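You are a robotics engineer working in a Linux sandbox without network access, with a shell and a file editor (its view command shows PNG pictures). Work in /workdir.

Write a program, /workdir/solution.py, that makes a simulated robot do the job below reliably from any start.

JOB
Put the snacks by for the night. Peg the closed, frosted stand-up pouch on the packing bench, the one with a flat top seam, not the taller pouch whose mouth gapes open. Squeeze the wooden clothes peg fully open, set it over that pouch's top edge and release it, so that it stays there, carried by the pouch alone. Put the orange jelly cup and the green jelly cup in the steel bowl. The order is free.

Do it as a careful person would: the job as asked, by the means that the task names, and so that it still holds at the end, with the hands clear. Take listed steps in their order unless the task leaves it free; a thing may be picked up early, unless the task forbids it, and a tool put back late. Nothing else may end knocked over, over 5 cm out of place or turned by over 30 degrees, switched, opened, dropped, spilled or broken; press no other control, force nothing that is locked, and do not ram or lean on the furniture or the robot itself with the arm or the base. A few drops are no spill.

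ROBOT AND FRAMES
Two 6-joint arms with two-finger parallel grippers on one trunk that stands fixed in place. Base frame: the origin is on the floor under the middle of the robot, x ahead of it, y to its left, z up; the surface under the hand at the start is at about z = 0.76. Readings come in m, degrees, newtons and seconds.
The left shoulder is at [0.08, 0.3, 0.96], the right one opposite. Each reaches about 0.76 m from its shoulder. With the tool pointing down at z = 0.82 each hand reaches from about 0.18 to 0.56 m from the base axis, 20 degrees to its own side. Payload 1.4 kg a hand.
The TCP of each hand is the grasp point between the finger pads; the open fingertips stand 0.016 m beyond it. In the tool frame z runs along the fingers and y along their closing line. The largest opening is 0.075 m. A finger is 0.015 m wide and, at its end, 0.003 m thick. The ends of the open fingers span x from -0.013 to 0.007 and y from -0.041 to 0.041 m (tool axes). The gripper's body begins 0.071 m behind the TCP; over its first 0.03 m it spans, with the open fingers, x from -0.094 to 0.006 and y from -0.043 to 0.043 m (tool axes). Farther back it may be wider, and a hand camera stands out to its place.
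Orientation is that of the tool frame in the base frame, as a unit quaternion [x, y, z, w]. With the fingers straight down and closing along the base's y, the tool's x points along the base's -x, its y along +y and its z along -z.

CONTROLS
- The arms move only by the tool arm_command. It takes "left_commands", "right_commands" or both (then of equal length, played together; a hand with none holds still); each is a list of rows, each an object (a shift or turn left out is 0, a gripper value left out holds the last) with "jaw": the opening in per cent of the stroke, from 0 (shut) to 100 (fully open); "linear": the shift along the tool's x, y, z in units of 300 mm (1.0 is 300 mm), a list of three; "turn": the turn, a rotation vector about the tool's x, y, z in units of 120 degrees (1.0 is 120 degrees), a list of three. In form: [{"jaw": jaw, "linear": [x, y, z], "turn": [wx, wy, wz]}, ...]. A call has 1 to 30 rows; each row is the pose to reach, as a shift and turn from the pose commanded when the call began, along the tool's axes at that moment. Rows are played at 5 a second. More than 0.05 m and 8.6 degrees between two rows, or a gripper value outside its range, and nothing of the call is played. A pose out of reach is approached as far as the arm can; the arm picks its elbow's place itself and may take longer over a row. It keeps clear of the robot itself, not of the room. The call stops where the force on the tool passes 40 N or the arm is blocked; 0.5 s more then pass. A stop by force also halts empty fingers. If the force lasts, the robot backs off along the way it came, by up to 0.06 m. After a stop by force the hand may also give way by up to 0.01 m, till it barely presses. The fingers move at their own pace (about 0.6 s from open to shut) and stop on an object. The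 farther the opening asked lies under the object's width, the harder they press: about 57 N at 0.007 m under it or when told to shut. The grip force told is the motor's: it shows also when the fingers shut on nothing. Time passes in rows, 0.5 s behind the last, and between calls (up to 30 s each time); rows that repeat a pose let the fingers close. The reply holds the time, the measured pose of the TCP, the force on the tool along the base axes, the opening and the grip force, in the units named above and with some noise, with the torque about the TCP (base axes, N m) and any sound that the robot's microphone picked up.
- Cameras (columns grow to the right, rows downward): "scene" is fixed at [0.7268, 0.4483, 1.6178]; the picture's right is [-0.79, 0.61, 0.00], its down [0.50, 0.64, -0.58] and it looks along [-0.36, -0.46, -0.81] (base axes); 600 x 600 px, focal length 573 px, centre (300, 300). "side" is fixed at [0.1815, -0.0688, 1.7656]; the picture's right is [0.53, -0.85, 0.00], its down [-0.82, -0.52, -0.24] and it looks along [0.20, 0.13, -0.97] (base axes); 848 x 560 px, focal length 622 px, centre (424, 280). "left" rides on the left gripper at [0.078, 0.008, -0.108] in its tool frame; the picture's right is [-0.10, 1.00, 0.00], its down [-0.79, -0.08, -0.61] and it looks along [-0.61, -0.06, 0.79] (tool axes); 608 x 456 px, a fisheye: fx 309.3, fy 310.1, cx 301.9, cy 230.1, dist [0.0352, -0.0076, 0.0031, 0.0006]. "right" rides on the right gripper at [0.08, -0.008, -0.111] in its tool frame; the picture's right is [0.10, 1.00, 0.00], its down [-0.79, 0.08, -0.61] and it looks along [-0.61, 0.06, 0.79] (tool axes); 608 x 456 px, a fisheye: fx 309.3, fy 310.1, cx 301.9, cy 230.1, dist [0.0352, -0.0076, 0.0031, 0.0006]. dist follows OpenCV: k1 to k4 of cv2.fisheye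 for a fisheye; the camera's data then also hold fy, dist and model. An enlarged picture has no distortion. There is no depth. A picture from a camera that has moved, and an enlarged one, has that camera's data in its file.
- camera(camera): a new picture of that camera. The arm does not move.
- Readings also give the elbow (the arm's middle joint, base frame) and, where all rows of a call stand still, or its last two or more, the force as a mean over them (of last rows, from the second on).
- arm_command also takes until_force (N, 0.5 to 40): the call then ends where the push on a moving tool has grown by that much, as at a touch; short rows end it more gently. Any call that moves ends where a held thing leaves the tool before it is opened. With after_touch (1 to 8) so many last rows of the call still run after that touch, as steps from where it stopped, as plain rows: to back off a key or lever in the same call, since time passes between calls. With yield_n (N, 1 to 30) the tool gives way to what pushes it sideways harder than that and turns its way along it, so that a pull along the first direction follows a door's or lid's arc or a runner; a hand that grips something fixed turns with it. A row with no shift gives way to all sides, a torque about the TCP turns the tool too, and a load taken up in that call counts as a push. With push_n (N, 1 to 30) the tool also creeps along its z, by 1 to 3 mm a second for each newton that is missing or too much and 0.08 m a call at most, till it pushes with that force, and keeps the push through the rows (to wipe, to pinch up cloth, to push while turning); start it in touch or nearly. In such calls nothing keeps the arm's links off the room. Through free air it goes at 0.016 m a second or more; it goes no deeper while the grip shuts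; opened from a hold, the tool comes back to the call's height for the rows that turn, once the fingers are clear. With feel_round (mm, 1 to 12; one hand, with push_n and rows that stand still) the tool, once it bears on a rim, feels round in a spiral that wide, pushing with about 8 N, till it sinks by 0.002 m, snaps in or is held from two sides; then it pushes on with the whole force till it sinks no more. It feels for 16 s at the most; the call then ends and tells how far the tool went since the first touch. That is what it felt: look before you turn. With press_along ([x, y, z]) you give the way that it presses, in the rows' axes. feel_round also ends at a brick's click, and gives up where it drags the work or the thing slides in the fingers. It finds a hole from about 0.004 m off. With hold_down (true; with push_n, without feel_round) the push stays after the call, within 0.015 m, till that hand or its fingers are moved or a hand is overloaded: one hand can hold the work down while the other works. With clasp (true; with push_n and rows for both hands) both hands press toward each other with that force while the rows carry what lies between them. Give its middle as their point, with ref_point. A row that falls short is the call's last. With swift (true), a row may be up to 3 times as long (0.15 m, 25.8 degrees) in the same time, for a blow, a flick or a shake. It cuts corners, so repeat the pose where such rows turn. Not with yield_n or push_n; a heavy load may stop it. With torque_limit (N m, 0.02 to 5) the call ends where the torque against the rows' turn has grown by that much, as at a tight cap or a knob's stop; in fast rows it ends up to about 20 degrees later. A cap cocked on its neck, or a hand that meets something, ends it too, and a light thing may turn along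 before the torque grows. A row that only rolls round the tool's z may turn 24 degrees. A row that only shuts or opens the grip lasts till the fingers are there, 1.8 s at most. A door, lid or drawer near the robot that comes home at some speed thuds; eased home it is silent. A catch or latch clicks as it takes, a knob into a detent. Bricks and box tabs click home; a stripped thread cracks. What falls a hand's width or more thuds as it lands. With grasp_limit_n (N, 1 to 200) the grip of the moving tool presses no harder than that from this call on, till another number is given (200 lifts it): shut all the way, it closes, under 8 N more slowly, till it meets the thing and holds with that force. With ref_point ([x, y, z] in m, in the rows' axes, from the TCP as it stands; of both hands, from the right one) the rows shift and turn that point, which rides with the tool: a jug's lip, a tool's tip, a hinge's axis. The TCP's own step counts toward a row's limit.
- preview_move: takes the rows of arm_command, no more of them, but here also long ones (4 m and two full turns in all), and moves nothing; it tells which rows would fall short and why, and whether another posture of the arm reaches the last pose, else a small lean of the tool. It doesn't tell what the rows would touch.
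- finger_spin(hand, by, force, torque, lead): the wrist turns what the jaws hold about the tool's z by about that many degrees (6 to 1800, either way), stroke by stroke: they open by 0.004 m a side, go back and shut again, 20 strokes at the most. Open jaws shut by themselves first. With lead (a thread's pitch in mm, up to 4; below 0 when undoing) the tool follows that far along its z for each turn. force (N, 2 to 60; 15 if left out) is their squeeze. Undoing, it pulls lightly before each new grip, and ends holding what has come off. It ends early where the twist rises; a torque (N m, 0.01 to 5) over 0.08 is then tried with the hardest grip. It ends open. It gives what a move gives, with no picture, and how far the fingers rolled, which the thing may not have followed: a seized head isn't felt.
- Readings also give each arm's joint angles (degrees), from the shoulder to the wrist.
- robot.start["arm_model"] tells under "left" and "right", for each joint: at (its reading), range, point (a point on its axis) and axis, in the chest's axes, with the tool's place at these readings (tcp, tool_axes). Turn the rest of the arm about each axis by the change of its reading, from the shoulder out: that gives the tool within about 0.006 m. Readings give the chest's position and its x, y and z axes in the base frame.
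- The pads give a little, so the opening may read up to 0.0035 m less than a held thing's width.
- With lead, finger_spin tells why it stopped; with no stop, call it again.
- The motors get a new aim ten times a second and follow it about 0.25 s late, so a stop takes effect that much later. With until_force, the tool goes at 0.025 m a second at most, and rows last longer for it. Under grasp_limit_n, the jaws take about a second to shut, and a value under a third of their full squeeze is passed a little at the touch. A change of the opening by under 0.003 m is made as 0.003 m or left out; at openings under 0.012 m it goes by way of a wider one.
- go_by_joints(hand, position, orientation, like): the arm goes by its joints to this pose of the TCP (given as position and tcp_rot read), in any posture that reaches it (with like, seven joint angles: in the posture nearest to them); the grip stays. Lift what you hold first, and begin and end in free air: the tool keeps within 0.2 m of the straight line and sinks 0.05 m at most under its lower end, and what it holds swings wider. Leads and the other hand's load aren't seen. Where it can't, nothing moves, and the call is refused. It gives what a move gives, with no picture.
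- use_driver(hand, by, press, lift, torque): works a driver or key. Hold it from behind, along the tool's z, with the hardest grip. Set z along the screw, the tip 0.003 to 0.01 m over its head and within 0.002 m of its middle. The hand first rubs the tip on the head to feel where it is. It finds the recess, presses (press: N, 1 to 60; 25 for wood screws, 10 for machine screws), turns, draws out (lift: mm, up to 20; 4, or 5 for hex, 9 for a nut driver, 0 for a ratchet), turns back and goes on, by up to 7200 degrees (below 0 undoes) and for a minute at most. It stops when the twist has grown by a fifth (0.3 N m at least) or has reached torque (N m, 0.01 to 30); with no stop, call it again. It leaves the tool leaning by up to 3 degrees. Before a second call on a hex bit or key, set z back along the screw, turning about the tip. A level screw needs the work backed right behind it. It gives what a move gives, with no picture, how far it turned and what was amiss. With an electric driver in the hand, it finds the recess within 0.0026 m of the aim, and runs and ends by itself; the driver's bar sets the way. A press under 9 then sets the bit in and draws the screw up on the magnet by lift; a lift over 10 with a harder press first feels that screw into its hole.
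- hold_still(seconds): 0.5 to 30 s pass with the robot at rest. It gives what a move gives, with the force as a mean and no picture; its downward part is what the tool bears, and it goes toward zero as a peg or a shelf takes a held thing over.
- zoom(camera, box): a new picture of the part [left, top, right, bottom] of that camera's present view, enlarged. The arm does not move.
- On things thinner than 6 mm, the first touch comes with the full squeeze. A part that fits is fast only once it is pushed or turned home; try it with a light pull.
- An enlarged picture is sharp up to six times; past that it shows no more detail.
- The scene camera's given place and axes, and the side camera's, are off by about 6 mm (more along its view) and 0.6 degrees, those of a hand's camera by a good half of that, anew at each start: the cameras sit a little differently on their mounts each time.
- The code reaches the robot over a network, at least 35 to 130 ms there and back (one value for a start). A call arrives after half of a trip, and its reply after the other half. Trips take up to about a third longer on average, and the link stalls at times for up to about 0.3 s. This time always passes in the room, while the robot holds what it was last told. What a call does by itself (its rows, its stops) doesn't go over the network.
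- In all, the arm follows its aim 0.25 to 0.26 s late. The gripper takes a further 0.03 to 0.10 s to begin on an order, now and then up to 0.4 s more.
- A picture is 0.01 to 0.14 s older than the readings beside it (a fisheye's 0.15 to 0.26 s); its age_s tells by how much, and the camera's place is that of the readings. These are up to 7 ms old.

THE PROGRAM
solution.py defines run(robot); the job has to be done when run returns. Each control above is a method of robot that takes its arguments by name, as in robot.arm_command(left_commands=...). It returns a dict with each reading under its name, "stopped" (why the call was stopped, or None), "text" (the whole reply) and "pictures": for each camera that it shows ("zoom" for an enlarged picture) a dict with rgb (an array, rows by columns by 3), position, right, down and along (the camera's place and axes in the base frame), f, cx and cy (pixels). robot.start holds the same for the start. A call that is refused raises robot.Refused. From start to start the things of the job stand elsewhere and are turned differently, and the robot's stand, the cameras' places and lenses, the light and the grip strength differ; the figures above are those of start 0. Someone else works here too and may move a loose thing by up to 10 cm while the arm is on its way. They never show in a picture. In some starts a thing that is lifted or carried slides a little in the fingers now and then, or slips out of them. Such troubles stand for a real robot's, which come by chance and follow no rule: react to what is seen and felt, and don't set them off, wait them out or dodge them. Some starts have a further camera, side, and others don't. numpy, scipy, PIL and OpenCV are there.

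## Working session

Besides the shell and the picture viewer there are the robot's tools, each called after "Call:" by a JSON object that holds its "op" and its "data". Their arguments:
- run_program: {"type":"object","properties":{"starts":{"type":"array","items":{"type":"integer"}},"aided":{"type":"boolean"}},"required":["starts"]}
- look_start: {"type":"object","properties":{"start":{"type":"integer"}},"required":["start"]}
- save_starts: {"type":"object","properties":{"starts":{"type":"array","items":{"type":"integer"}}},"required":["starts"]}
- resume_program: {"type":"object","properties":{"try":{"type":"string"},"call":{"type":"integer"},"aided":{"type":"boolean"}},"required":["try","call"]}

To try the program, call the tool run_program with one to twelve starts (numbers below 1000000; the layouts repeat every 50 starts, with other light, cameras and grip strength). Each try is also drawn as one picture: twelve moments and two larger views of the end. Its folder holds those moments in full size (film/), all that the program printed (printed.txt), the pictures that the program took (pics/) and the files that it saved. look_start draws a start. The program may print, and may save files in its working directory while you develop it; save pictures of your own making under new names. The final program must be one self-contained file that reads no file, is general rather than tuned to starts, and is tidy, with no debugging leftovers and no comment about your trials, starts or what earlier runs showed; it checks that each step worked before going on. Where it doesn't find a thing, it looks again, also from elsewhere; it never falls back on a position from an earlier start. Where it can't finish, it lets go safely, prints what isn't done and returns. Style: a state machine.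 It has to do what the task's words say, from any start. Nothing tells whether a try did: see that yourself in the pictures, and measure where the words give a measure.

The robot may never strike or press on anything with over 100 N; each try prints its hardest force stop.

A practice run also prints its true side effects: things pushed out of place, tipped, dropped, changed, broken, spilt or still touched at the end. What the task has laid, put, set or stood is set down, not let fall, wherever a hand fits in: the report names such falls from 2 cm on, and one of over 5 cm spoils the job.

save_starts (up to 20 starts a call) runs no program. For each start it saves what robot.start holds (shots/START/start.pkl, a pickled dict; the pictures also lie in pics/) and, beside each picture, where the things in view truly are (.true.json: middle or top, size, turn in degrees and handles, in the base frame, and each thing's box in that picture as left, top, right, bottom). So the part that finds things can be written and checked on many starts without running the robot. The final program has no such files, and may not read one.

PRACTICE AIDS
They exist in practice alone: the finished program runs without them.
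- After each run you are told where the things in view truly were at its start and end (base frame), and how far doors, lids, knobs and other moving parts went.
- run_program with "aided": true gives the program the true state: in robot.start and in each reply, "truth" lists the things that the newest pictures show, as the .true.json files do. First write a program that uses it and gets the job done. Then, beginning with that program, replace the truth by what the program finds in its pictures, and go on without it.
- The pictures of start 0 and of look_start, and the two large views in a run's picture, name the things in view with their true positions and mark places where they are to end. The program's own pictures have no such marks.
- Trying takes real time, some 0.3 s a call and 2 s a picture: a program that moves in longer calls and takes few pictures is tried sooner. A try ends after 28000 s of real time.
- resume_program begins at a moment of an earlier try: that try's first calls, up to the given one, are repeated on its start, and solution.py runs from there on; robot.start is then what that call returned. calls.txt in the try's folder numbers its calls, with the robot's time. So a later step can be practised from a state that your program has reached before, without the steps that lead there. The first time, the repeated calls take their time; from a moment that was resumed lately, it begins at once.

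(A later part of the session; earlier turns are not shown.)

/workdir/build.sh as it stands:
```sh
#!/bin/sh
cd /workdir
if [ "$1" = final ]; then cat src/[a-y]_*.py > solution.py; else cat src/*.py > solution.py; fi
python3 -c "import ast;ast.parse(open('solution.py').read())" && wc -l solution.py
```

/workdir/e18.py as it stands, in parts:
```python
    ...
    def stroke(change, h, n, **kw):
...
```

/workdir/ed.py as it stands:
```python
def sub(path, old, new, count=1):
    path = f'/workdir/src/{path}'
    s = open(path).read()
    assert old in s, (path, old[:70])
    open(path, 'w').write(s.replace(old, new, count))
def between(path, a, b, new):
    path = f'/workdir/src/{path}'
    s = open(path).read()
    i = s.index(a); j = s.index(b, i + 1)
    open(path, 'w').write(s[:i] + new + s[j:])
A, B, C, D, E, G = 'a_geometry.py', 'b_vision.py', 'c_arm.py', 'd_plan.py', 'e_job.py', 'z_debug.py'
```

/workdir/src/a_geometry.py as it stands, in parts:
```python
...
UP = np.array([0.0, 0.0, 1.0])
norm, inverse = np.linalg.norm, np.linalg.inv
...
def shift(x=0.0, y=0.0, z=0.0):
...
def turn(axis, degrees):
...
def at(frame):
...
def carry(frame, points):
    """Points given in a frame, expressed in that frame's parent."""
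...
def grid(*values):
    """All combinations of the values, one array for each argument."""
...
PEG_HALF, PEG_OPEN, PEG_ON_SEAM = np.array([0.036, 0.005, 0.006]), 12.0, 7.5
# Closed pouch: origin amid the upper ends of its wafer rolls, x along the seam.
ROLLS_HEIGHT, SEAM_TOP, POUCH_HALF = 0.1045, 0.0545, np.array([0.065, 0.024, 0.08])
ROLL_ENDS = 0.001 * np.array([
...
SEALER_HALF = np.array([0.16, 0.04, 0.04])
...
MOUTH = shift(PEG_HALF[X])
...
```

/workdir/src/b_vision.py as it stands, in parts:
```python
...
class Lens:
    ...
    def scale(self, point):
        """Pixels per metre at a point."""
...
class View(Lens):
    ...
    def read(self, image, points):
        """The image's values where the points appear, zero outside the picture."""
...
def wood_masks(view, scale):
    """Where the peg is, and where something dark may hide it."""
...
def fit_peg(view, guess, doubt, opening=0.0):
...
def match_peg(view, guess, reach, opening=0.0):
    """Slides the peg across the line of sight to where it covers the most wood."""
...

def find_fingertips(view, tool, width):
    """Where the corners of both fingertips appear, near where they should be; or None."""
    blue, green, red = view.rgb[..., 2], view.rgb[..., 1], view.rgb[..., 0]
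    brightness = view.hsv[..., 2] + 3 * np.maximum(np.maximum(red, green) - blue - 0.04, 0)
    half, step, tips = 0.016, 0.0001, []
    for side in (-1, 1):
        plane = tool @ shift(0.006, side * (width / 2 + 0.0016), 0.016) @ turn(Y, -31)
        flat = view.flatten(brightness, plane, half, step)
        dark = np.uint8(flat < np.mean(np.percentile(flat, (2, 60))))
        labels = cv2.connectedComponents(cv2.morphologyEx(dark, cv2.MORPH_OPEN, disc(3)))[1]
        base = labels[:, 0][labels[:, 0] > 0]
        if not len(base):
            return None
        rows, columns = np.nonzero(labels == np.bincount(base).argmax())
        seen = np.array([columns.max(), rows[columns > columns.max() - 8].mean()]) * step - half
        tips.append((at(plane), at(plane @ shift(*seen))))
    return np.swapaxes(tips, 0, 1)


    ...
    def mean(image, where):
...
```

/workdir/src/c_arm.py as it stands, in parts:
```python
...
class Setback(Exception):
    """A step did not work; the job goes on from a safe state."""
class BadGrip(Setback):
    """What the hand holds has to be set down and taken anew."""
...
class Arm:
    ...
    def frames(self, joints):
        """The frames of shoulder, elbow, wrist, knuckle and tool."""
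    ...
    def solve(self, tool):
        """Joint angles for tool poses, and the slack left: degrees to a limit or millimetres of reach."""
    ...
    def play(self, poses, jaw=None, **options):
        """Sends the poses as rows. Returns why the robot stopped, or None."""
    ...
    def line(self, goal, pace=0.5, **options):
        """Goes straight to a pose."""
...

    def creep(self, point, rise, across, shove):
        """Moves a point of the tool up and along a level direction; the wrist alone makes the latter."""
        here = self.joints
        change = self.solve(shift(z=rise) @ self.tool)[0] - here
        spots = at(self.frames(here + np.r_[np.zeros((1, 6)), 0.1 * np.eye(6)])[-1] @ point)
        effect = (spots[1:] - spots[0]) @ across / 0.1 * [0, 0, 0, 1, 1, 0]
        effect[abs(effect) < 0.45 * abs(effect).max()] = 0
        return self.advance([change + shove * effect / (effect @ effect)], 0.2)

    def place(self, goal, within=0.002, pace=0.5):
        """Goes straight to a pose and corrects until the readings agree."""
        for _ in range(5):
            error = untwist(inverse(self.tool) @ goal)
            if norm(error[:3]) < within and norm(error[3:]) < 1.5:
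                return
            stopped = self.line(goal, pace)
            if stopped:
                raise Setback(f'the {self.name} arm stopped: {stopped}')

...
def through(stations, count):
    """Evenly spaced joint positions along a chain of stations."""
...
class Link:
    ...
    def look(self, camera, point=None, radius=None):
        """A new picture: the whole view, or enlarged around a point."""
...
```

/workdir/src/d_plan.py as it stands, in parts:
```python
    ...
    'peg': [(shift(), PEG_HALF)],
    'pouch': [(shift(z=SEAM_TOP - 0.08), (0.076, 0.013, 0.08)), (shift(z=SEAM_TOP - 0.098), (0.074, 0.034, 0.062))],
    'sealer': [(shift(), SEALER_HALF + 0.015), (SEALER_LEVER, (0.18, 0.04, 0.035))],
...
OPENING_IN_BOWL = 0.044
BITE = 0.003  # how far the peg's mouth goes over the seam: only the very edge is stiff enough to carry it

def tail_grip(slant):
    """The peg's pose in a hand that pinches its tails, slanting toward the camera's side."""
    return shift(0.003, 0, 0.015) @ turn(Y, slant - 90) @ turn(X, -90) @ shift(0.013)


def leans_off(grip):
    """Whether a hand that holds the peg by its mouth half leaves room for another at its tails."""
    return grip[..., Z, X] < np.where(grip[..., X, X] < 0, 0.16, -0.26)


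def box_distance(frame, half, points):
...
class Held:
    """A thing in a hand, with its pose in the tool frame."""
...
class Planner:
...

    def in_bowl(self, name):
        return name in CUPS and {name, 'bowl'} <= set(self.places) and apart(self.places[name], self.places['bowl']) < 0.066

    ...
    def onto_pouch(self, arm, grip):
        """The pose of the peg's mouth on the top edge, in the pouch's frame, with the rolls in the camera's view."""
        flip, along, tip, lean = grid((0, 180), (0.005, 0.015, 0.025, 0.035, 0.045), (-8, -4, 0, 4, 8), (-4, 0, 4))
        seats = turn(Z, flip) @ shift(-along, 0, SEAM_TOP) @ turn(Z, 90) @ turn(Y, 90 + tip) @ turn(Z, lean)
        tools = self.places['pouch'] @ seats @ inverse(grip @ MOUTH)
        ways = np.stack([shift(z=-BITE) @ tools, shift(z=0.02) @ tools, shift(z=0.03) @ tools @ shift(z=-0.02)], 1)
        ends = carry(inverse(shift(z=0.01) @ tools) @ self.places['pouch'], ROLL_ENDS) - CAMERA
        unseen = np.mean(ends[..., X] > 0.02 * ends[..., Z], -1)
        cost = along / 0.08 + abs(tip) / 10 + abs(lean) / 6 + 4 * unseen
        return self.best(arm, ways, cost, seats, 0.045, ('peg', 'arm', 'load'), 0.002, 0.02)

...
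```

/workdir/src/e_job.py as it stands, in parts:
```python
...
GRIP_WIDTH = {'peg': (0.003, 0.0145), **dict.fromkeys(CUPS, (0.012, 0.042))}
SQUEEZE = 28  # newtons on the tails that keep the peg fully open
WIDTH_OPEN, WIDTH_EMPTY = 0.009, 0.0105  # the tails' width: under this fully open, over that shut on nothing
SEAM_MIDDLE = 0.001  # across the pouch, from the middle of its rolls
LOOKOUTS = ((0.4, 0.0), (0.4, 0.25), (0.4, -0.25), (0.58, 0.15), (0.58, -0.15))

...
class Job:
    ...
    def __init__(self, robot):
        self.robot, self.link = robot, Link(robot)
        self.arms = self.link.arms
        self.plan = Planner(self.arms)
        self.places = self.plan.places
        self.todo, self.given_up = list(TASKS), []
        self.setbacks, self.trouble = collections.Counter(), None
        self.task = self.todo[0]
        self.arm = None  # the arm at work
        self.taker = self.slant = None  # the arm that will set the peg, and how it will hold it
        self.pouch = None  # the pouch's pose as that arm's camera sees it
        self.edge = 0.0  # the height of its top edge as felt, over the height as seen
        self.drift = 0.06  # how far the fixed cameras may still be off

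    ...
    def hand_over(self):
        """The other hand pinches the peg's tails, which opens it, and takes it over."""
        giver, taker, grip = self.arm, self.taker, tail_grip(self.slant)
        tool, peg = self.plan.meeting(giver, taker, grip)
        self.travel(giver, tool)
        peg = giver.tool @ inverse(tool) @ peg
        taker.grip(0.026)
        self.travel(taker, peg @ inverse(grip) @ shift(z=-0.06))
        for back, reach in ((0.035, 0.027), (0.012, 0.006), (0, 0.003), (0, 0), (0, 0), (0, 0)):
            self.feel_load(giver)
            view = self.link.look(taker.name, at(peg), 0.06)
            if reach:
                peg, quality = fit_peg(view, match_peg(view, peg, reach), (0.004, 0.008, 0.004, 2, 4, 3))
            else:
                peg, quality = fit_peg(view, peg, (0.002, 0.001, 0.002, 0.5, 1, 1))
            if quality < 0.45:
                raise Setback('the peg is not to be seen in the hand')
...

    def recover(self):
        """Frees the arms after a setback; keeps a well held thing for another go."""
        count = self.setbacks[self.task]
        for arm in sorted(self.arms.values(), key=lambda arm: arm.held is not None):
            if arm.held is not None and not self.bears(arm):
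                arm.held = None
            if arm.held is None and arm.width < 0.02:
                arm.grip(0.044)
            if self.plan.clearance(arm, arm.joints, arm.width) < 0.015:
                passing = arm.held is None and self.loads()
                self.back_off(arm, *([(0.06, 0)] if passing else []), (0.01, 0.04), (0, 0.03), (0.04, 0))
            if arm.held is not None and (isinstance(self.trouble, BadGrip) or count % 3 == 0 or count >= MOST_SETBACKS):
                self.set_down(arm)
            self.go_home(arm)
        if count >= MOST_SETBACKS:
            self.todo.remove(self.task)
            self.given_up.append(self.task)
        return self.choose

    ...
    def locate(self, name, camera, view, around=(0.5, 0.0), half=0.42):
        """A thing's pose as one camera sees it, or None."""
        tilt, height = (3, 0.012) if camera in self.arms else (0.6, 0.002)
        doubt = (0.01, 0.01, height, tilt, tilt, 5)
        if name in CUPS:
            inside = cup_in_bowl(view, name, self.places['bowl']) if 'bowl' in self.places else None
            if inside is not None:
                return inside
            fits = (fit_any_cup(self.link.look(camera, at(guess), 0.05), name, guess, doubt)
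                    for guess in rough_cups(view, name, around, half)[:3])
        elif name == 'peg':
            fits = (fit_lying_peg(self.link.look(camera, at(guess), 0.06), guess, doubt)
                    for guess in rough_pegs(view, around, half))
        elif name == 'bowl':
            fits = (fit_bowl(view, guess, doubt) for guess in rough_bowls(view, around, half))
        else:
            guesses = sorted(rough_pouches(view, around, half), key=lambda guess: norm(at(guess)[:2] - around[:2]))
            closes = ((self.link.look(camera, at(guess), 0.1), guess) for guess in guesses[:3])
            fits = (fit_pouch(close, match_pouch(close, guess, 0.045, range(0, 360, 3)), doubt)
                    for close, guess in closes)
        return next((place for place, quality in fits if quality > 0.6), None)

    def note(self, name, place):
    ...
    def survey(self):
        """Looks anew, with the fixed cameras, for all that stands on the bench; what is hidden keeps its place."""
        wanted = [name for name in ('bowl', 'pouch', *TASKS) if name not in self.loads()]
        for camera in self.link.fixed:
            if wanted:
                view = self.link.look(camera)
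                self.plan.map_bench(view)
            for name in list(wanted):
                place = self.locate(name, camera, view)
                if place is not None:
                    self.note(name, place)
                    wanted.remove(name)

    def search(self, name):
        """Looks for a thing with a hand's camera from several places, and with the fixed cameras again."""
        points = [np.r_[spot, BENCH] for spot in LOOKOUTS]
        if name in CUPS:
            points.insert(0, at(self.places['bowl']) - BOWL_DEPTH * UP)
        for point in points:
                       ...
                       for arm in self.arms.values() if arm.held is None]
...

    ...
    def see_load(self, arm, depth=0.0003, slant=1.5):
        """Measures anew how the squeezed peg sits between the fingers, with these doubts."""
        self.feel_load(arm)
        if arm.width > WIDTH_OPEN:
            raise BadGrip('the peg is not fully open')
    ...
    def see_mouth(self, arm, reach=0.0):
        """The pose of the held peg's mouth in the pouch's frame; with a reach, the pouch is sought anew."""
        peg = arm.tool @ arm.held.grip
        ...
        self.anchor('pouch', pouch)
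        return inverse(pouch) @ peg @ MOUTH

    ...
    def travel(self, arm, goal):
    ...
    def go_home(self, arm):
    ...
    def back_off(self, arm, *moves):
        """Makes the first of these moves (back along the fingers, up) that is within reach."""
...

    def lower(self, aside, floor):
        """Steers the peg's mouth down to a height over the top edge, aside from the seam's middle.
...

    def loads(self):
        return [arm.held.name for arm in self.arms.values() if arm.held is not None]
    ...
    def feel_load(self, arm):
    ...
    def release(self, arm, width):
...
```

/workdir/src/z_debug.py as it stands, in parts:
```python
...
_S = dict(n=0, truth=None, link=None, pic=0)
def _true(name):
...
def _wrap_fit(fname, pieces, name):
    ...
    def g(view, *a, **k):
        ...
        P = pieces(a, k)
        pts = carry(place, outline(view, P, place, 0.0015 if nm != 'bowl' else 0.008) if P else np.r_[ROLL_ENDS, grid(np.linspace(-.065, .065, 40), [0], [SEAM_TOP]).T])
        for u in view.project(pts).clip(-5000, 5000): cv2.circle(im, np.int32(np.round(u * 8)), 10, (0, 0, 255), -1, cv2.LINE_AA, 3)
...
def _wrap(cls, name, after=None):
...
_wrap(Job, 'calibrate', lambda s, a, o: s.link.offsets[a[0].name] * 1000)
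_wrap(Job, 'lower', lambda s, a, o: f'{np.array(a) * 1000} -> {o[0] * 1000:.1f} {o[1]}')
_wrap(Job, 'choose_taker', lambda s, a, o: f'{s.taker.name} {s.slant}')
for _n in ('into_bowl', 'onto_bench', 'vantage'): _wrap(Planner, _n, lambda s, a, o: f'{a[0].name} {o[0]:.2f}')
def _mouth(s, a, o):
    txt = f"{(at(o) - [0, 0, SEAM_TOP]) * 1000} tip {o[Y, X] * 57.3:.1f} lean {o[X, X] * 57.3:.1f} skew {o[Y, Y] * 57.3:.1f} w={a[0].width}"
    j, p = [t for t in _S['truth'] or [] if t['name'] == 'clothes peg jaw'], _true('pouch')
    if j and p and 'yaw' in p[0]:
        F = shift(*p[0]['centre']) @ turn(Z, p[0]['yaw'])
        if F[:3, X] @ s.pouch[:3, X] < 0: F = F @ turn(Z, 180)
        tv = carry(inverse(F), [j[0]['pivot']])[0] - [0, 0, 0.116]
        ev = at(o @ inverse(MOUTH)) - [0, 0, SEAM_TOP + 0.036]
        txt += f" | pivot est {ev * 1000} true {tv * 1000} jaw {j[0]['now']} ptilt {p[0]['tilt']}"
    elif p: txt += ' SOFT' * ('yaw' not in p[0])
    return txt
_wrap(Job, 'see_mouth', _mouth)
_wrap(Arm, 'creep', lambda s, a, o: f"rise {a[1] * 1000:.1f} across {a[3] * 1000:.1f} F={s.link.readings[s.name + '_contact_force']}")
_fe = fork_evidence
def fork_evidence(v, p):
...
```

```bash
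cd /workdir && cat > p1.py <<'EOF'
from ed import *
# ---- arm
between(C, "    def creep(self", "    def place(self", '''    def stroke(self, point, change):
        """Lifts a point of the tool and brings it down again, shifted by a change.

        Only three joints do this and always arrive from the same side, so that friction spoils it least.
        """
        aim, movers = self.solve(self.command)[0], np.eye(6)[[0, 2, 3]]
        spots = at(self.frames(np.r_[[aim], aim + 0.1 * movers])[-1] @ point)
        turns = 0.1 * inverse(spots[1:] - spots[0]) @ movers
        goal, up = aim + change @ turns, 0.014 * turns[Z]
        stations = [aim, aim + up, goal + up + 0.8 * movers[0], goal + up, goal + up / 2, goal]
        return self.play(self.frames(through(stations, 5)[1:])[-1])

''')
sub(C, "def place(self, goal, within=0.002, pace=0.5):", "def place(self, goal, within=0.0025, pace=0.5):")
# ---- geometry
sub(A, "ROLLS_HEIGHT, SEAM_TOP, POUCH_HALF = 0.1045, 0.0545, np.array([0.065, 0.024, 0.08])", "ROLLS_HEIGHT, POUCH_HEIGHT = 0.1045, 0.159\nSEAM = shift(0, 0.0011, POUCH_HEIGHT - ROLLS_HEIGHT) @ turn(Z, 2.8)  # the middle of its top edge")
sub(D, "    'pouch': [(shift(z=SEAM_TOP - 0.08), (0.076, 0.013, 0.08)), (shift(z=SEAM_TOP - 0.098), (0.074, 0.034, 0.062))],", "    'pouch': [(SEAM @ shift(z=-0.08), (0.076, 0.013, 0.08)), (SEAM @ shift(z=-0.098), (0.074, 0.034, 0.062))],")
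sub(D, "seats = turn(Z, flip) @ shift(-along, 0, SEAM_TOP) @ turn(Z, 90)", "seats = turn(Z, flip) @ shift(-along) @ turn(Z, 90)")
sub(D, "tools = self.places['pouch'] @ seats @ inverse(grip @ MOUTH)", "tools = self.places['pouch'] @ SEAM @ seats @ inverse(grip @ MOUTH)")
sub(D, "in the pouch's frame, with the rolls", "in the seam's frame, with the rolls")
sub(D, "BITE = 0.003 ", "BITE = 0.0029 ")
sub(D, "@ turn(X, -90) @ shift(0.013)", "@ turn(X, -90) @ shift(0.014)")
sub(D, '''    """Whether a hand that holds the peg by its mouth half leaves room for another at its tails."""
    return grip[..., Z, X] < np.where(grip[..., X, X] < 0, 0.16, -0.26)''', '''    """Whether a hand holds the peg by its sides and leaves room for another at its tails."""
    return abs(grip[Y, Y]) > 0.7 and grip[Z, X] < (0.16 if grip[X, X] < 0 else -0.26)''')
# ---- vision
between(B, "def find_fingertips", '''    """Where the corners''', '''def peg_cover(view, peg, opening):
    """The share of both slats that shows as wood."""
    middles = [carry(turn(Y, -side * opening / 2), grid(np.linspace(-0.02, 0.032, 14), [0], [0.004 * side]).T)
               for side in (1, -1)]
    return view.read(np.float32(wood_masks(view, view.scale(at(peg)))[0]), carry(peg, np.concatenate(middles))).mean()


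def find_fingertips(view, tool, width):
''')
# ---- job
between(E, "SQUEEZE = 28", "LOOKOUTS", '''TAILS_OPEN, TAILS_SHUT = 0.0097, 0.012  # their width: under the first fully open, at the second shut on nothing
ASIDE = 0.006  # from the middle of the open peg's mouth to that of a jaw
''')
sub(E, "        self.edge = 0.0  # the height of its top edge as felt, over the height as seen\n", "        self.edge = None  # the height of its top edge as that arm feels it\n")
between(E, "        for back, reach in ((0.035, 0.027)", "    def recover(self):", '''        for back, reach in ((0.035, 0.027), (0.012, 0.006), (0, 0.003), *[(0, 0)] * 8):
            self.feel_load(giver)
            view = self.link.look(taker.name, at(peg), 0.06)
            if reach:
                peg, quality = fit_peg(view, match_peg(view, peg, reach), (0.004, 0.008, 0.004, 2, 4, 3))
            else:
                peg, quality = fit_peg(view, peg, (0.002, 0.001, 0.002, 0.5, 1, 1))
            if quality < 0.45:
                raise Setback('the peg is not to be seen in the hand')
            goal = peg @ inverse(grip)
            if back:
                taker.place(goal @ shift(z=-back), 0.003, 0.3)
            elif (abs(at(inverse(peg) @ taker.tool @ grip)) < (0.002, 0.002, 0.003)).all():
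                break
            else:
                taker.line(goal, 0.3)
        else:
            raise Setback('the hands do not come together')
        grip = inverse(taker.tool) @ peg
        if taker.grip(0) < GRIP_WIDTH['peg'][0]:
            raise Setback('the fingers have missed the tails')
        self.arm, taker.held = taker, Held('peg', grip, squeezed=True)
        self.release(giver, 0.03)
        giver.line(giver.tool @ shift(z=-0.05))
        self.see_load(taker, 0.002, 4)
        self.go_home(giver)
        return self.choose

    def hover(self):
        """Brings the open peg upright over the pouch's top edge, one jaw above the seam."""
        arm = self.arm
        merit, seat = self.plan.onto_pouch(arm, arm.held.grip)
        if not np.isfinite(merit):
            raise BadGrip('the top of the pouch is out of reach')
        self.pouch = self.places['pouch']
        tool = self.pouch @ SEAM @ seat @ inverse(arm.held.grip @ MOUTH)
        self.travel(arm, shift(z=0.03) @ tool @ shift(z=-0.02))
        for height, reach in ((0.022, 0.03), (0.012, 0.01), (0.012, 0.008)):
            self.see_load(arm)
            mouth = self.see_mouth(arm, reach)
            goal = shift(0, ASIDE, height) @ seat
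            arm.place(self.pouch @ SEAM @ goal @ inverse(self.pouch @ SEAM @ mouth) @ arm.tool, pace=0.3)
        return self.feel_edge

    def feel_edge(self):
        """Dabs lower and lower until one jaw lands on the top edge at the same height again and again."""
        across, above = at(self.see_mouth(self.arm))[1:]
        drop, heights = above - 0.004, []
        for _ in range(18):
            seen, above, height = self.dab(ASIDE - across, drop)
            across = (ASIDE + seen) / 2
            heights = [*heights, height] if np.ptp([*heights, height]) < 0.0006 else [height]
            if above < -0.007:
                break
            if len(heights) == 4 and above < 0.006:
                self.edge = np.median(heights)
                return self.straddle
            drop = 0.0015 * (len(heights) != 3)
        raise Setback("the pouch's top edge is not to be felt")

    def straddle(self):
        """Dabs until the mouth rests just deep enough over the seam; each dab tells more of where that is."""
        spots = np.linspace(-0.005, 0.005, 101)
        odds = np.exp(-(spots / 0.0025) ** 2)
        across, drop = at(self.see_mouth(self.arm))[Y], -0.001
        for _ in range(30):
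            aim = spots[odds.argmax()]
            seen, _, height = self.dab(aim - across, drop)
            across, depth = (aim + seen) / 2, self.edge - height
            if abs(depth - BITE) < 0.0008:
                return self.let_go
            near, landed = np.exp(-((spots - seen) / 0.0012) ** 2), abs(depth) < 0.0007
            odds *= 1 - 0.7 * near if landed else 1 + 9 * near * (depth > 0)
            drop = 0.0 if landed else 0.6 * (BITE - depth)
        raise Setback('the peg does not go over the seam')

    def let_go(self):
        """Eases the squeeze until the peg's spring bears on the seam, then opens the fingers."""
        arm = self.arm
        empty = (2 * TAILS_SHUT + arm.width) / 3
        for force in (28, 14, 6):
            if arm.grip(0, force) > empty:
                arm.grip(0)
                raise Setback("the seam is not between the peg's jaws")
        self.places['peg'] = arm.tool @ arm.held.grip
        self.release(arm, 0.02)
        arm.grip(0.045)
        self.back_off(arm, (0.03, 0), (0.02, 0.03))
        return self.check_peg

    def check_peg(self):
        """Waits a little and looks whether the pouch carries the peg."""
        arm, peg = self.arm, self.places['peg']
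        self.robot.hold_still(seconds=4)
        view = self.link.look(arm.name, at(peg), 0.07)
        peg = fit_peg(view, match_peg(view, peg, 0.009, PEG_ON_SEAM), (0.002, 0.002, 0.002, 2, 3, 3), PEG_ON_SEAM)[0]
        self.back_off(arm, (0.02, 0.04), (0, 0.04), (0.03, 0))
        self.go_home(arm)
        if peg_cover(view, peg, PEG_ON_SEAM) < 0.85:
            del self.places['peg']
            raise Setback('the peg has not stayed on the pouch')
        self.todo.remove('peg')
        return self.choose

''')
sub(E, "if arm.width > WIDTH_OPEN:", "if arm.width > TAILS_OPEN:")
sub(E, "mouth in the pouch's frame; with", "mouth in the seam's frame; with")
sub(E, "        return inverse(pouch) @ peg @ MOUTH", "        return inverse(pouch @ SEAM) @ peg @ MOUTH")
between(E, "    def lower(self", "    def loads(self", '''    def dab(self, across, drop):
        """One stroke of the peg, that much farther across the seam and lower than the last.

        Returns where its mouth is then seen, across and above the seam, and its height by the readings.
        """
        arm, width, mouth = self.arm, self.arm.width, self.arm.held.grip @ MOUTH
        stopped = arm.stroke(mouth, across * (self.pouch @ SEAM)[:3, Y] - drop * UP)
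        if stopped:
            raise Setback(f'the {arm.name} arm stopped: {stopped}')
        if abs(arm.width - width) > 0.00025:
            raise Setback('the peg has slid in the fingers')
        return *at(self.see_mouth(arm))[1:], at(arm.tool @ mouth)[Z]

''')
# survey: known things are sought near their places
between(E, "            for name in list(wanted):", "    def search(self", '''            for name in list(wanted):
                area = (at(self.places[name]), 0.18) if name in self.places else ()
                place = self.locate(name, camera, view, *area)
                if place is not None:
                    self.note(name, place)
                    wanted.remove(name)

''')
sub(E, "        return next((place for place, quality in fits if quality > 0.6), None)", '''        return next((place for place, quality in fits if quality > 0.6 and not self.plan.on_sealer(view, place)), None)''')
sub(D, "    def in_bowl(self, name):", '''    def on_sealer(self, view, place):
        """Whether what a camera shows at a place is in fact a part of the sealer."""
        sight = np.linspace(at(place), at(view.frame), 100)
        return 'sealer' in self.places and box_distance(self.places['sealer'], SEALER_HALF, sight).min() < 0

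    def in_bowl(self, name):''')
# debug
sub(G, "[SEAM_TOP]).T]", "[0.0545]).T]")
between(G, "_wrap(Job, 'lower'", "_wrap(Job, 'choose_taker'", "_wrap(Job, 'dab', lambda s, a, o: f'{np.array(a) * 1000} -> {np.array(o) * 1000} edge {(s.edge or 0) * 1000:.1f}')\n")
between(G, "def _mouth", "_wrap(Job, 'see_mouth'", '''def _mouth(s, a, o):
    txt = f"{at(o) * 1000} tip {o[Y, X] * 57.3:.1f} lean {o[X, X] * 57.3:.1f} skew {o[Y, Y] * 57.3:.1f} w={a[0].width}"
    j, p = [t for t in _S['truth'] or [] if t['name'] == 'clothes peg jaw'], _true('pouch')
    if j and p and 'yaw' in p[0]:
        F = shift(*p[0]['centre']) @ turn(Z, p[0]['yaw'])
        if F[:3, X] @ s.pouch[:3, X] < 0: F = F @ turn(Z, 180)
        tv = carry(inverse(F @ shift(z=0.0255) @ SEAM), [j[0]['pivot']])[0] - [0, 0, 0.036]
        ev = at(o @ inverse(MOUTH)) - [0, 0, 0.036]
        txt += f" | pivot est {ev * 1000} true {tv * 1000} jaw {j[0]['now']} ptilt {p[0]['tilt']}"
    elif p: txt += ' SOFT' * ('yaw' not in p[0])
    return txt
''')
between(G, "_wrap(Arm, 'creep'", "_fe = fork", "")
EOF
python3 p1.py; cat > mouth.py <<'EOF'
import sys,re
# compact view of the seating: per dab (seen y, seen z | true y, true z | height by readings)
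for run in sys.argv[1:]:
  L=open(f'runs/{run}/log.txt').read().split('\n');o=run;cur=''
  num=lambda s:[float(x) for x in s.split()]
  for l in L:
    m=re.search(r'\[(\d+)\] see_mouth \[(.*?)\] tip (\S+) lean (\S+) skew (\S+) w=(\S+)(?: \| pivot est \[(.*?)\] true \[(.*?)\] jaw (\S+) ptilt (\S+))?',l)
    if m:
        e=num(m[2]);cur=f'{e[1]:.1f},{e[2]:.1f}'
        if m[7]: t=num(m[8]);p=num(m[7]);cur+=f'|{t[1]-p[1]+e[1]:.1f},{t[2]:.0f}'+(f' pt{m[10]}' if m[10]!='0' else '')
        elif 'SOFT' in l:cur+=' SOFT'
        last=m
    elif ' dab ' in l:
        h=num(re.search(r'-> \[(.*?)\]',l)[1])[2];E=float(l.split()[-1]);o+=f' ({cur}|{h-E if st else h-900:.1f})'
    elif re.search(r'FEEL|STRADDLE|LET_GO',l):
        st='STRADDLE' in l;o+='\n'+re.sub(r' t=\S+| \[\'.*','',l)+f' x{num(last[2])[0]:.0f} tip{last[3]} lean{last[4]} skew{last[5]} w{last[6]}'
    elif re.search(r'grip \w+ \(0, (28|14|6)\)',l):o+=' '+l.split('->')[1]
    elif re.match('[a-z_]+:',l):o+='\n'+l
  print(o)
EOF
grep -n "SEAM_TOP\|POUCH_HALF\|SQUEEZE\|SEAM_MIDDLE" src/*.py; echo peg > todo.txt; ./build.sh
```

```text
1645 solution.py
```

Call:
{"op": "run_program", "data": {"starts": [0,4,16], "aided": true}}

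```text
start 0: the program ran to its end; ended at 414 s after 280 calls; force stops 0; side effects: none; picture: runs/059_start0/film.png
truly, at the start (base frame, m): clothes peg jaw middle [0.34, 0.041, 0.769], turned to -0.0 degrees (shut 0.0, open 12.0); clothes peg middle [0.34, 0.036, 0.763], turned 86.0 degrees; green wafer roll pouch middle [0.479, 0.111, 0.84], turned -2.0 degrees; jelly cup middle [0.464, 0.33, 0.771], turned -63.0 degrees; steel mixing bowl middle [0.628, -0.046, 0.805], turned 6.0 degrees; jelly cup middle [0.389, -0.115, 0.771], turned -42.0 degrees; sealer timer dial middle [0.561, -0.365, 0.791], turned to 0.0 degrees (shut 0.0, open 240.0); memo pad middle [0.579, 0.33, 0.764], turned -110.0 degrees; clear wrapper middle [0.621, 0.361, 0.76], its own corners [[0.588, 0.399, 0.76], [0.58, 0.33, 0.76], [0.655, 0.322, 0.76], [0.662, 0.391, 0.76]], 100% lying open; sealer arm middle [0.713, -0.37, 0.902], turned to -0.0 degrees (shut 0.0, open 20.0); heat sealer middle [0.73, -0.37, 0.809], turned -90.0 degrees; tea carton flap middle [0.727, 0.212, 0.768], turned to 52.0 degrees (shut 0.0, open 88.0); foil tea packet middle [0.795, 0.217, 0.77], turned 94.0 degrees; tea carton middle [0.793, 0.217, 0.772], turned 94.0 degrees
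truly, at the end (base frame, m): clothes peg jaw middle [0.379, 0.06, 0.765], turned to -0.0 degrees (shut 0.0, open 12.0); clothes peg middle [0.382, 0.067, 0.765], turned -165.0 degrees; green wafer roll pouch middle [0.479, 0.111, 0.84], turned -2.0 degrees; jelly cup middle [0.464, 0.33, 0.771], turned -63.0 degrees; steel mixing bowl middle [0.628, -0.046, 0.805], turned 6.0 degrees; jelly cup middle [0.389, -0.115, 0.771], turned -42.0 degrees; sealer timer dial middle [0.561, -0.365, 0.791], turned to 0.0 degrees (shut 0.0, open 240.0); memo pad middle [0.579, 0.33, 0.764], turned -110.0 degrees; sealer arm middle [0.713, -0.37, 0.902], turned to -0.0 degrees (shut 0.0, open 20.0); clear wrapper middle [0.621, 0.361, 0.76], its own corners [[0.588, 0.399, 0.76], [0.58, 0.33, 0.76], [0.655, 0.322, 0.76], [0.662, 0.391, 0.76]], 100% lying open
truly, parts that move: clothes peg jaw turns from 0 (shut) to 12 (open) degrees: -0 at the start, -0 to 12 on the way, -0 at the end; sealer timer dial turns from 0 (shut) to 240 (open) degrees: 0 at the start, 0 to 0 on the way, 0 at the end; sealer arm turns from 0 (shut) to 20 (open) degrees: -0 at the start, -0 to -0 on the way, -0 at the end; tea carton flap turns from 0 (shut) to 88 (open) degrees: 52 at the start, 52 to 52 on the way, 52 at the end
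hover: the peg does not sit well in the hand
take: there is no room to take the peg
take: there is no room to take the peg
take: there is no room to take the peg
take: no hand can get at the peg
take: there is no room to take the peg
take: there is no room to take the peg
take: there is no room to take the peg
Not done: the peg on the closed pouch

start 4: the program ran to its end; ended at 12665 s after 9746 calls; force stops 0; side effects: none; picture: runs/059_start4/film.png
truly, at the start (base frame, m): clothes peg jaw middle [0.404, -0.055, 0.769], turned to -0.0 degrees (shut 0.0, open 12.0); clothes peg middle [0.402, -0.06, 0.763], turned 71.0 degrees; green wafer roll pouch middle [0.537, 0.041, 0.84], turned -139.0 degrees; jelly cup middle [0.416, 0.087, 0.771], turned -106.0 degrees; steel mixing bowl middle [0.702, -0.278, 0.805], turned -27.0 degrees; jelly cup middle [0.507, -0.241, 0.771], turned 6.0 degrees; memo pad middle [0.629, 0.23, 0.764], turned -110.0 degrees; sealer timer dial middle [0.611, -0.465, 0.791], turned to 0.0 degrees (shut 0.0, open 240.0); clear wrapper middle [0.671, 0.261, 0.76], its own corners [[0.638, 0.299, 0.76], [0.63, 0.23, 0.76], [0.705, 0.222, 0.76], [0.712, 0.291, 0.76]], 100% lying open; sealer arm middle [0.763, -0.47, 0.902], turned to -0.0 degrees (shut 0.0, open 20.0); heat sealer middle [0.78, -0.47, 0.809], turned -90.0 degrees; tea carton flap middle [0.777, 0.112, 0.768], turned to 52.0 degrees (shut 0.0, open 88.0)
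truly, at the end (base frame, m): clothes peg jaw middle [0.392, -0.073, 0.765], turned to -0.0 degrees (shut 0.0, open 12.0); clothes peg middle [0.399, -0.076, 0.765], turned 103.0 degrees; green wafer roll pouch middle [0.537, 0.041, 0.84], turned -139.0 degrees; jelly cup middle [0.416, 0.087, 0.771], turned -106.0 degrees; steel mixing bowl middle [0.702, -0.278, 0.805], turned -27.0 degrees; jelly cup middle [0.507, -0.241, 0.771], turned 6.0 degrees; sealer timer dial middle [0.611, -0.465, 0.791], turned to 0.0 degrees (shut 0.0, open 240.0); memo pad middle [0.629, 0.23, 0.764], turned -110.0 degrees; clear wrapper middle [0.671, 0.261, 0.76], its own corners [[0.638, 0.299, 0.76], [0.63, 0.23, 0.76], [0.705, 0.222, 0.76], [0.712, 0.291, 0.76]], 100% lying open
truly, parts that move: clothes peg jaw turns from 0 (shut) to 12 (open) degrees: -0 at the start, -0 to 12 on the way, -0 at the end; sealer timer dial turns from 0 (shut) to 240 (open) degrees: 0 at the start, 0 to 0 on the way, 0 at the end; sealer arm turns from 0 (shut) to 20 (open) degrees: -0 at the start, -0 to -0 on the way, -0 at the end; tea carton flap turns from 0 (shut) to 88 (open) degrees: 52 at the start, 52 to 52 on the way, 52 at the end
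pped in row 5 (left hand): the held thing left the tool; the commanded pose is now the measured one
take: the peg is not in the left hand
hover: the pouch is not where it was
   STOP stopped in row 11 (left hand): the held thing left the tool; the commanded pose is now the measured one
relay: the left arm stopped: stopped in row 11 (left hand): the held thing left the tool; the commanded pose is now the measured one
feel_edge: the peg has slid in the fingers
Not done: the peg on the closed pouch

start 16: the program ran to its end; ended at 251 s after 149 calls; force stops 0; side effects: none; picture: runs/059_start16/film.png
truly, at the start (base frame, m): clothes peg jaw middle [0.43, 0.088, 0.769], turned to -0.0 degrees (shut 0.0, open 12.0); clothes peg middle [0.425, 0.087, 0.763], turned 9.0 degrees; green wafer roll pouch middle [0.549, 0.181, 0.84], turned -66.0 degrees; jelly cup middle [0.364, 0.317, 0.771], turned -86.0 degrees; steel mixing bowl middle [0.658, -0.167, 0.805], turned -7.0 degrees; jelly cup middle [0.362, -0.155, 0.771], turned -140.0 degrees; sealer timer dial middle [0.511, -0.365, 0.791], turned to 0.0 degrees (shut 0.0, open 240.0); memo pad middle [0.529, 0.33, 0.764], turned -110.0 degrees; clear wrapper middle [0.571, 0.361, 0.76], its own corners [[0.538, 0.399, 0.76], [0.53, 0.33, 0.76], [0.605, 0.322, 0.76], [0.612, 0.391, 0.76]], 100% lying open; sealer arm middle [0.663, -0.37, 0.902], turned to -0.0 degrees (shut 0.0, open 20.0); heat sealer middle [0.68, -0.37, 0.809], turned -90.0 degrees; tea carton flap middle [0.677, 0.212, 0.768], turned to 52.0 degrees (shut 0.0, open 88.0); foil tea packet middle [0.745, 0.217, 0.77], turned 94.0 degrees; tea carton middle [0.743, 0.217, 0.772], turned 94.0 degrees; spiral biscuit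 middle [0.807, 0.437, 0.777], turned 137.0 degrees; spiral biscuit middle [0.802, 0.463, 0.791], turned 128.0 degrees
truly, at the end (base frame, m): clothes peg jaw middle [0.544, 0.202, 0.95], turned to 5.7 degrees (shut 0.0, open 12.0); clothes peg middle [0.539, 0.198, 0.954], turned 130.0 degrees; green wafer roll pouch middle [0.55, 0.181, 0.84], turned -66.0 degrees; jelly cup middle [0.364, 0.317, 0.771], turned -86.0 degrees; steel mixing bowl middle [0.658, -0.167, 0.805], turned -7.0 degrees; jelly cup middle [0.362, -0.155, 0.771], turned -140.0 degrees; sealer timer dial middle [0.511, -0.365, 0.791], turned to 0.0 degrees (shut 0.0, open 240.0); memo pad middle [0.529, 0.33, 0.764], turned -110.0 degrees; sealer arm middle [0.663, -0.37, 0.902], turned to -0.0 degrees (shut 0.0, open 20.0); clear wrapper middle [0.571, 0.361, 0.76], its own corners [[0.538, 0.399, 0.76], [0.53, 0.33, 0.76], [0.605, 0.322, 0.76], [0.612, 0.391, 0.76]], 100% lying open; heat sealer middle [0.68, -0.37, 0.809], turned -90.0 degrees; tea carton flap middle [0.677, 0.212, 0.768], turned to 52.0 degrees (shut 0.0, open 88.0)
truly, parts that move: clothes peg jaw turns from 0 (shut) to 12 (open) degrees: -0 at the start, -0 to 12 on the way, 5.7 at the end; sealer timer dial turns from 0 (shut) to 240 (open) degrees: 0 at the start, 0 to 0 on the way, 0 at the end; sealer arm turns from 0 (shut) to 20 (open) degrees: -0 at the start, -0 to -0 on the way, -0 at the end; tea carton flap turns from 0 (shut) to 88 (open) degrees: 52 at the start, 52 to 52 on the way, 52 at the end
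All done.
```

```bash
cd /workdir; python3 mouth.py 059_start0 059_start4 059_start16
```

```text
059_start0
hover: the peg does not sit well in the hand
take: there is no room to take the peg
take: there is no room to take the peg
take: there is no room to take the peg
take: no hand can get at the peg
take: there is no room to take the peg
take: there is no room to take the peg
take: there is no room to take the peg
059_start4
[64] FEEL_EDGE x44 tip-0.1 lean0.2 skew-0.3 w0.0059 (1.4,10.2|2.0,13|28.5) (4.9,7.3|6.4,11|26.4) (4.9,6.1|6.3,10|25.6) (5.6,5.7|7.1,10|25.8) (6.5,5.8|8.5,9|24.9) (5.3,2.8|6.3,6|21.7)
feel_edge: the peg has slid in the fingers
[95] FEEL_EDGE x46 tip0.3 lean5.3 skew-0.5 w0.0059 (5.5,7.7|6.9,11|24.7) (6.0,8.0|7.6,11|24.7) (5.9,7.6|8.4,11|24.3) (4.7,5.7|6.9,8|22.4) (5.9,4.5|7.5,7|21.2) (5.6,6.4|7.4,9|22.4) (7.0,2.2|9.0,5|18.9) (6.2,3.7|8.3,4|18.4) (6.3,0.8|7.5,2|16.4) (6.3,-0.4|7.5,1|15.2) (7.0,0.1|7.5,3|16.2) (5.7,-3.3|7.0,0|13.6) (6.4,-1.5|8.3,1|14.7)
feel_edge: the peg has slid in the fingers
[139] FEEL_EDGE x46 tip-0.6 lean2.2 skew0.3 w0.0059 (3.2,7.4|3.3,9|24.1) (5.4,6.8|5.0,7|21.9) (5.3,7.0|5.5,8|23.0) (5.9,5.7|5.6,6|20.8) (6.6,5.1|5.6,6|20.8) (6.5,1.9|5.6,2|17.2) (6.2,2.7|5.7,2|17.2) (6.2,0.4|6.4,0|15.0) (6.1,0.2|6.4,0|15.2)
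feel_edge: the peg has slid in the fingers
recover: the right arm stopped: stopped in row 7 (right hand): the held thing left the tool; the commanded pose is now the measured one
take: the peg is not in the left hand
hover: the pouch is not where it was
relay: the left arm stopped: stopped in row 11 (left hand): the held thing left the tool; the commanded pose is now the measured one
[9717] FEEL_EDGE x35 tip0.5 lean1.4 skew0.1 w0.0078 (3.4,4.9|2.9,6|24.0) (4.3,7.9|4.4,9|26.3) (3.9,4.5|3.5,5|22.8) (4.6,1.6|4.1,3|20.6) (4.9,3.6|4.2,5|22.0) (6.4,0.9|5.5,2|19.1) (5.4,-0.7|6.4,0|17.6) (7.7,0.2|7.9,0|17.5) (5.6,-0.1|7.1,0|17.8)
feel_edge: the peg has slid in the fingers
059_start16
[103] FEEL_EDGE x-25 tip4.0 lean-0.7 skew-0.3 w0.0075 (2.3,5.6|1.4,5|19.0) (4.3,5.2|3.7,5|18.7) (4.4,0.6|4.3,1|14.3) (6.2,4.2|5.4,4|17.3) (5.4,1.5|5.3,1|14.8) (5.7,1.0|5.7,1 pt1|14.4) (5.3,1.1|4.9,1|14.5) (6.2,0.9|5.7,1|14.1) (7.3,0.8|7.9,1|13.9) (4.6,1.0|5.8,0 pt1|14.3) (6.6,3.4|6.6,3|15.8) (5.0,1.2|6.9,0 pt1|14.3) (5.5,1.0|7.1,0 pt1|14.2) (6.7,1.0|8.2,0 pt1|14.2) (5.6,0.9|8.6,0 pt2|14.3)
[134] STRADDLE x-18 tip6.9 lean1.3 skew-0.6 w0.0075 (-1.0,-9.9|0.2,-10|-10.4) (-1.7,-2.1|-1.7,-2|-2.9)
[139] LET_GO x-21 tip3.9 lean-0.6 skew-0.2 w0.0075  0.0078 F=28.4  0.0081 F=17.4  0.0096 F=6.5
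```

```bash
cd /workdir; ls; wc -l src/*.py; cat todo.txt; cat build.sh
```

```text
__pycache__
build.sh
dev.py
e1.py
e10.py
e11.py
e12.py
e13.py
e14.py
e15.py
e16.py
e17.py
e18.py
e2.py
e3.py
e4.py
e5.py
e6.py
e7.py
e8.py
e9.py
ed.py
exp.sh
exp_head.py
kin.py
lab.py
lg.sh
lying.pkl
mont.py
mouth.py
p1.py
pics
rings.pkl
runs
shots
show.py
solution.py
src
src_old1
start0
strip.py
t1.py
t10.py
t11.py
t12.py
t13.py
t14.py
t15.py
t16.py
t17.py
t18.py
t19.py
t2.py
t20.py
t21.py
t22.py
t23.py
t24.py
t25.py
t26.py
t27.py
t28.py
t29.py
t3.py
t4.py
t5.py
t6.py
t7.py
t8.py
t9.py
todo.txt
truth.py
v
  138 src/a_geometry.py
  417 src/b_vision.py
  217 src/c_arm.py
  250 src/d_plan.py
  530 src/e_job.py
   93 src/z_debug.py
 1645 total
peg
#!/bin/sh
cd /workdir
if [ "$1" = final ]; then cat src/[a-y]_*.py > solution.py; else cat src/*.py > solution.py; fi
python3 -c "import ast;ast.parse(open('solution.py').read())" && wc -l solution.py
```

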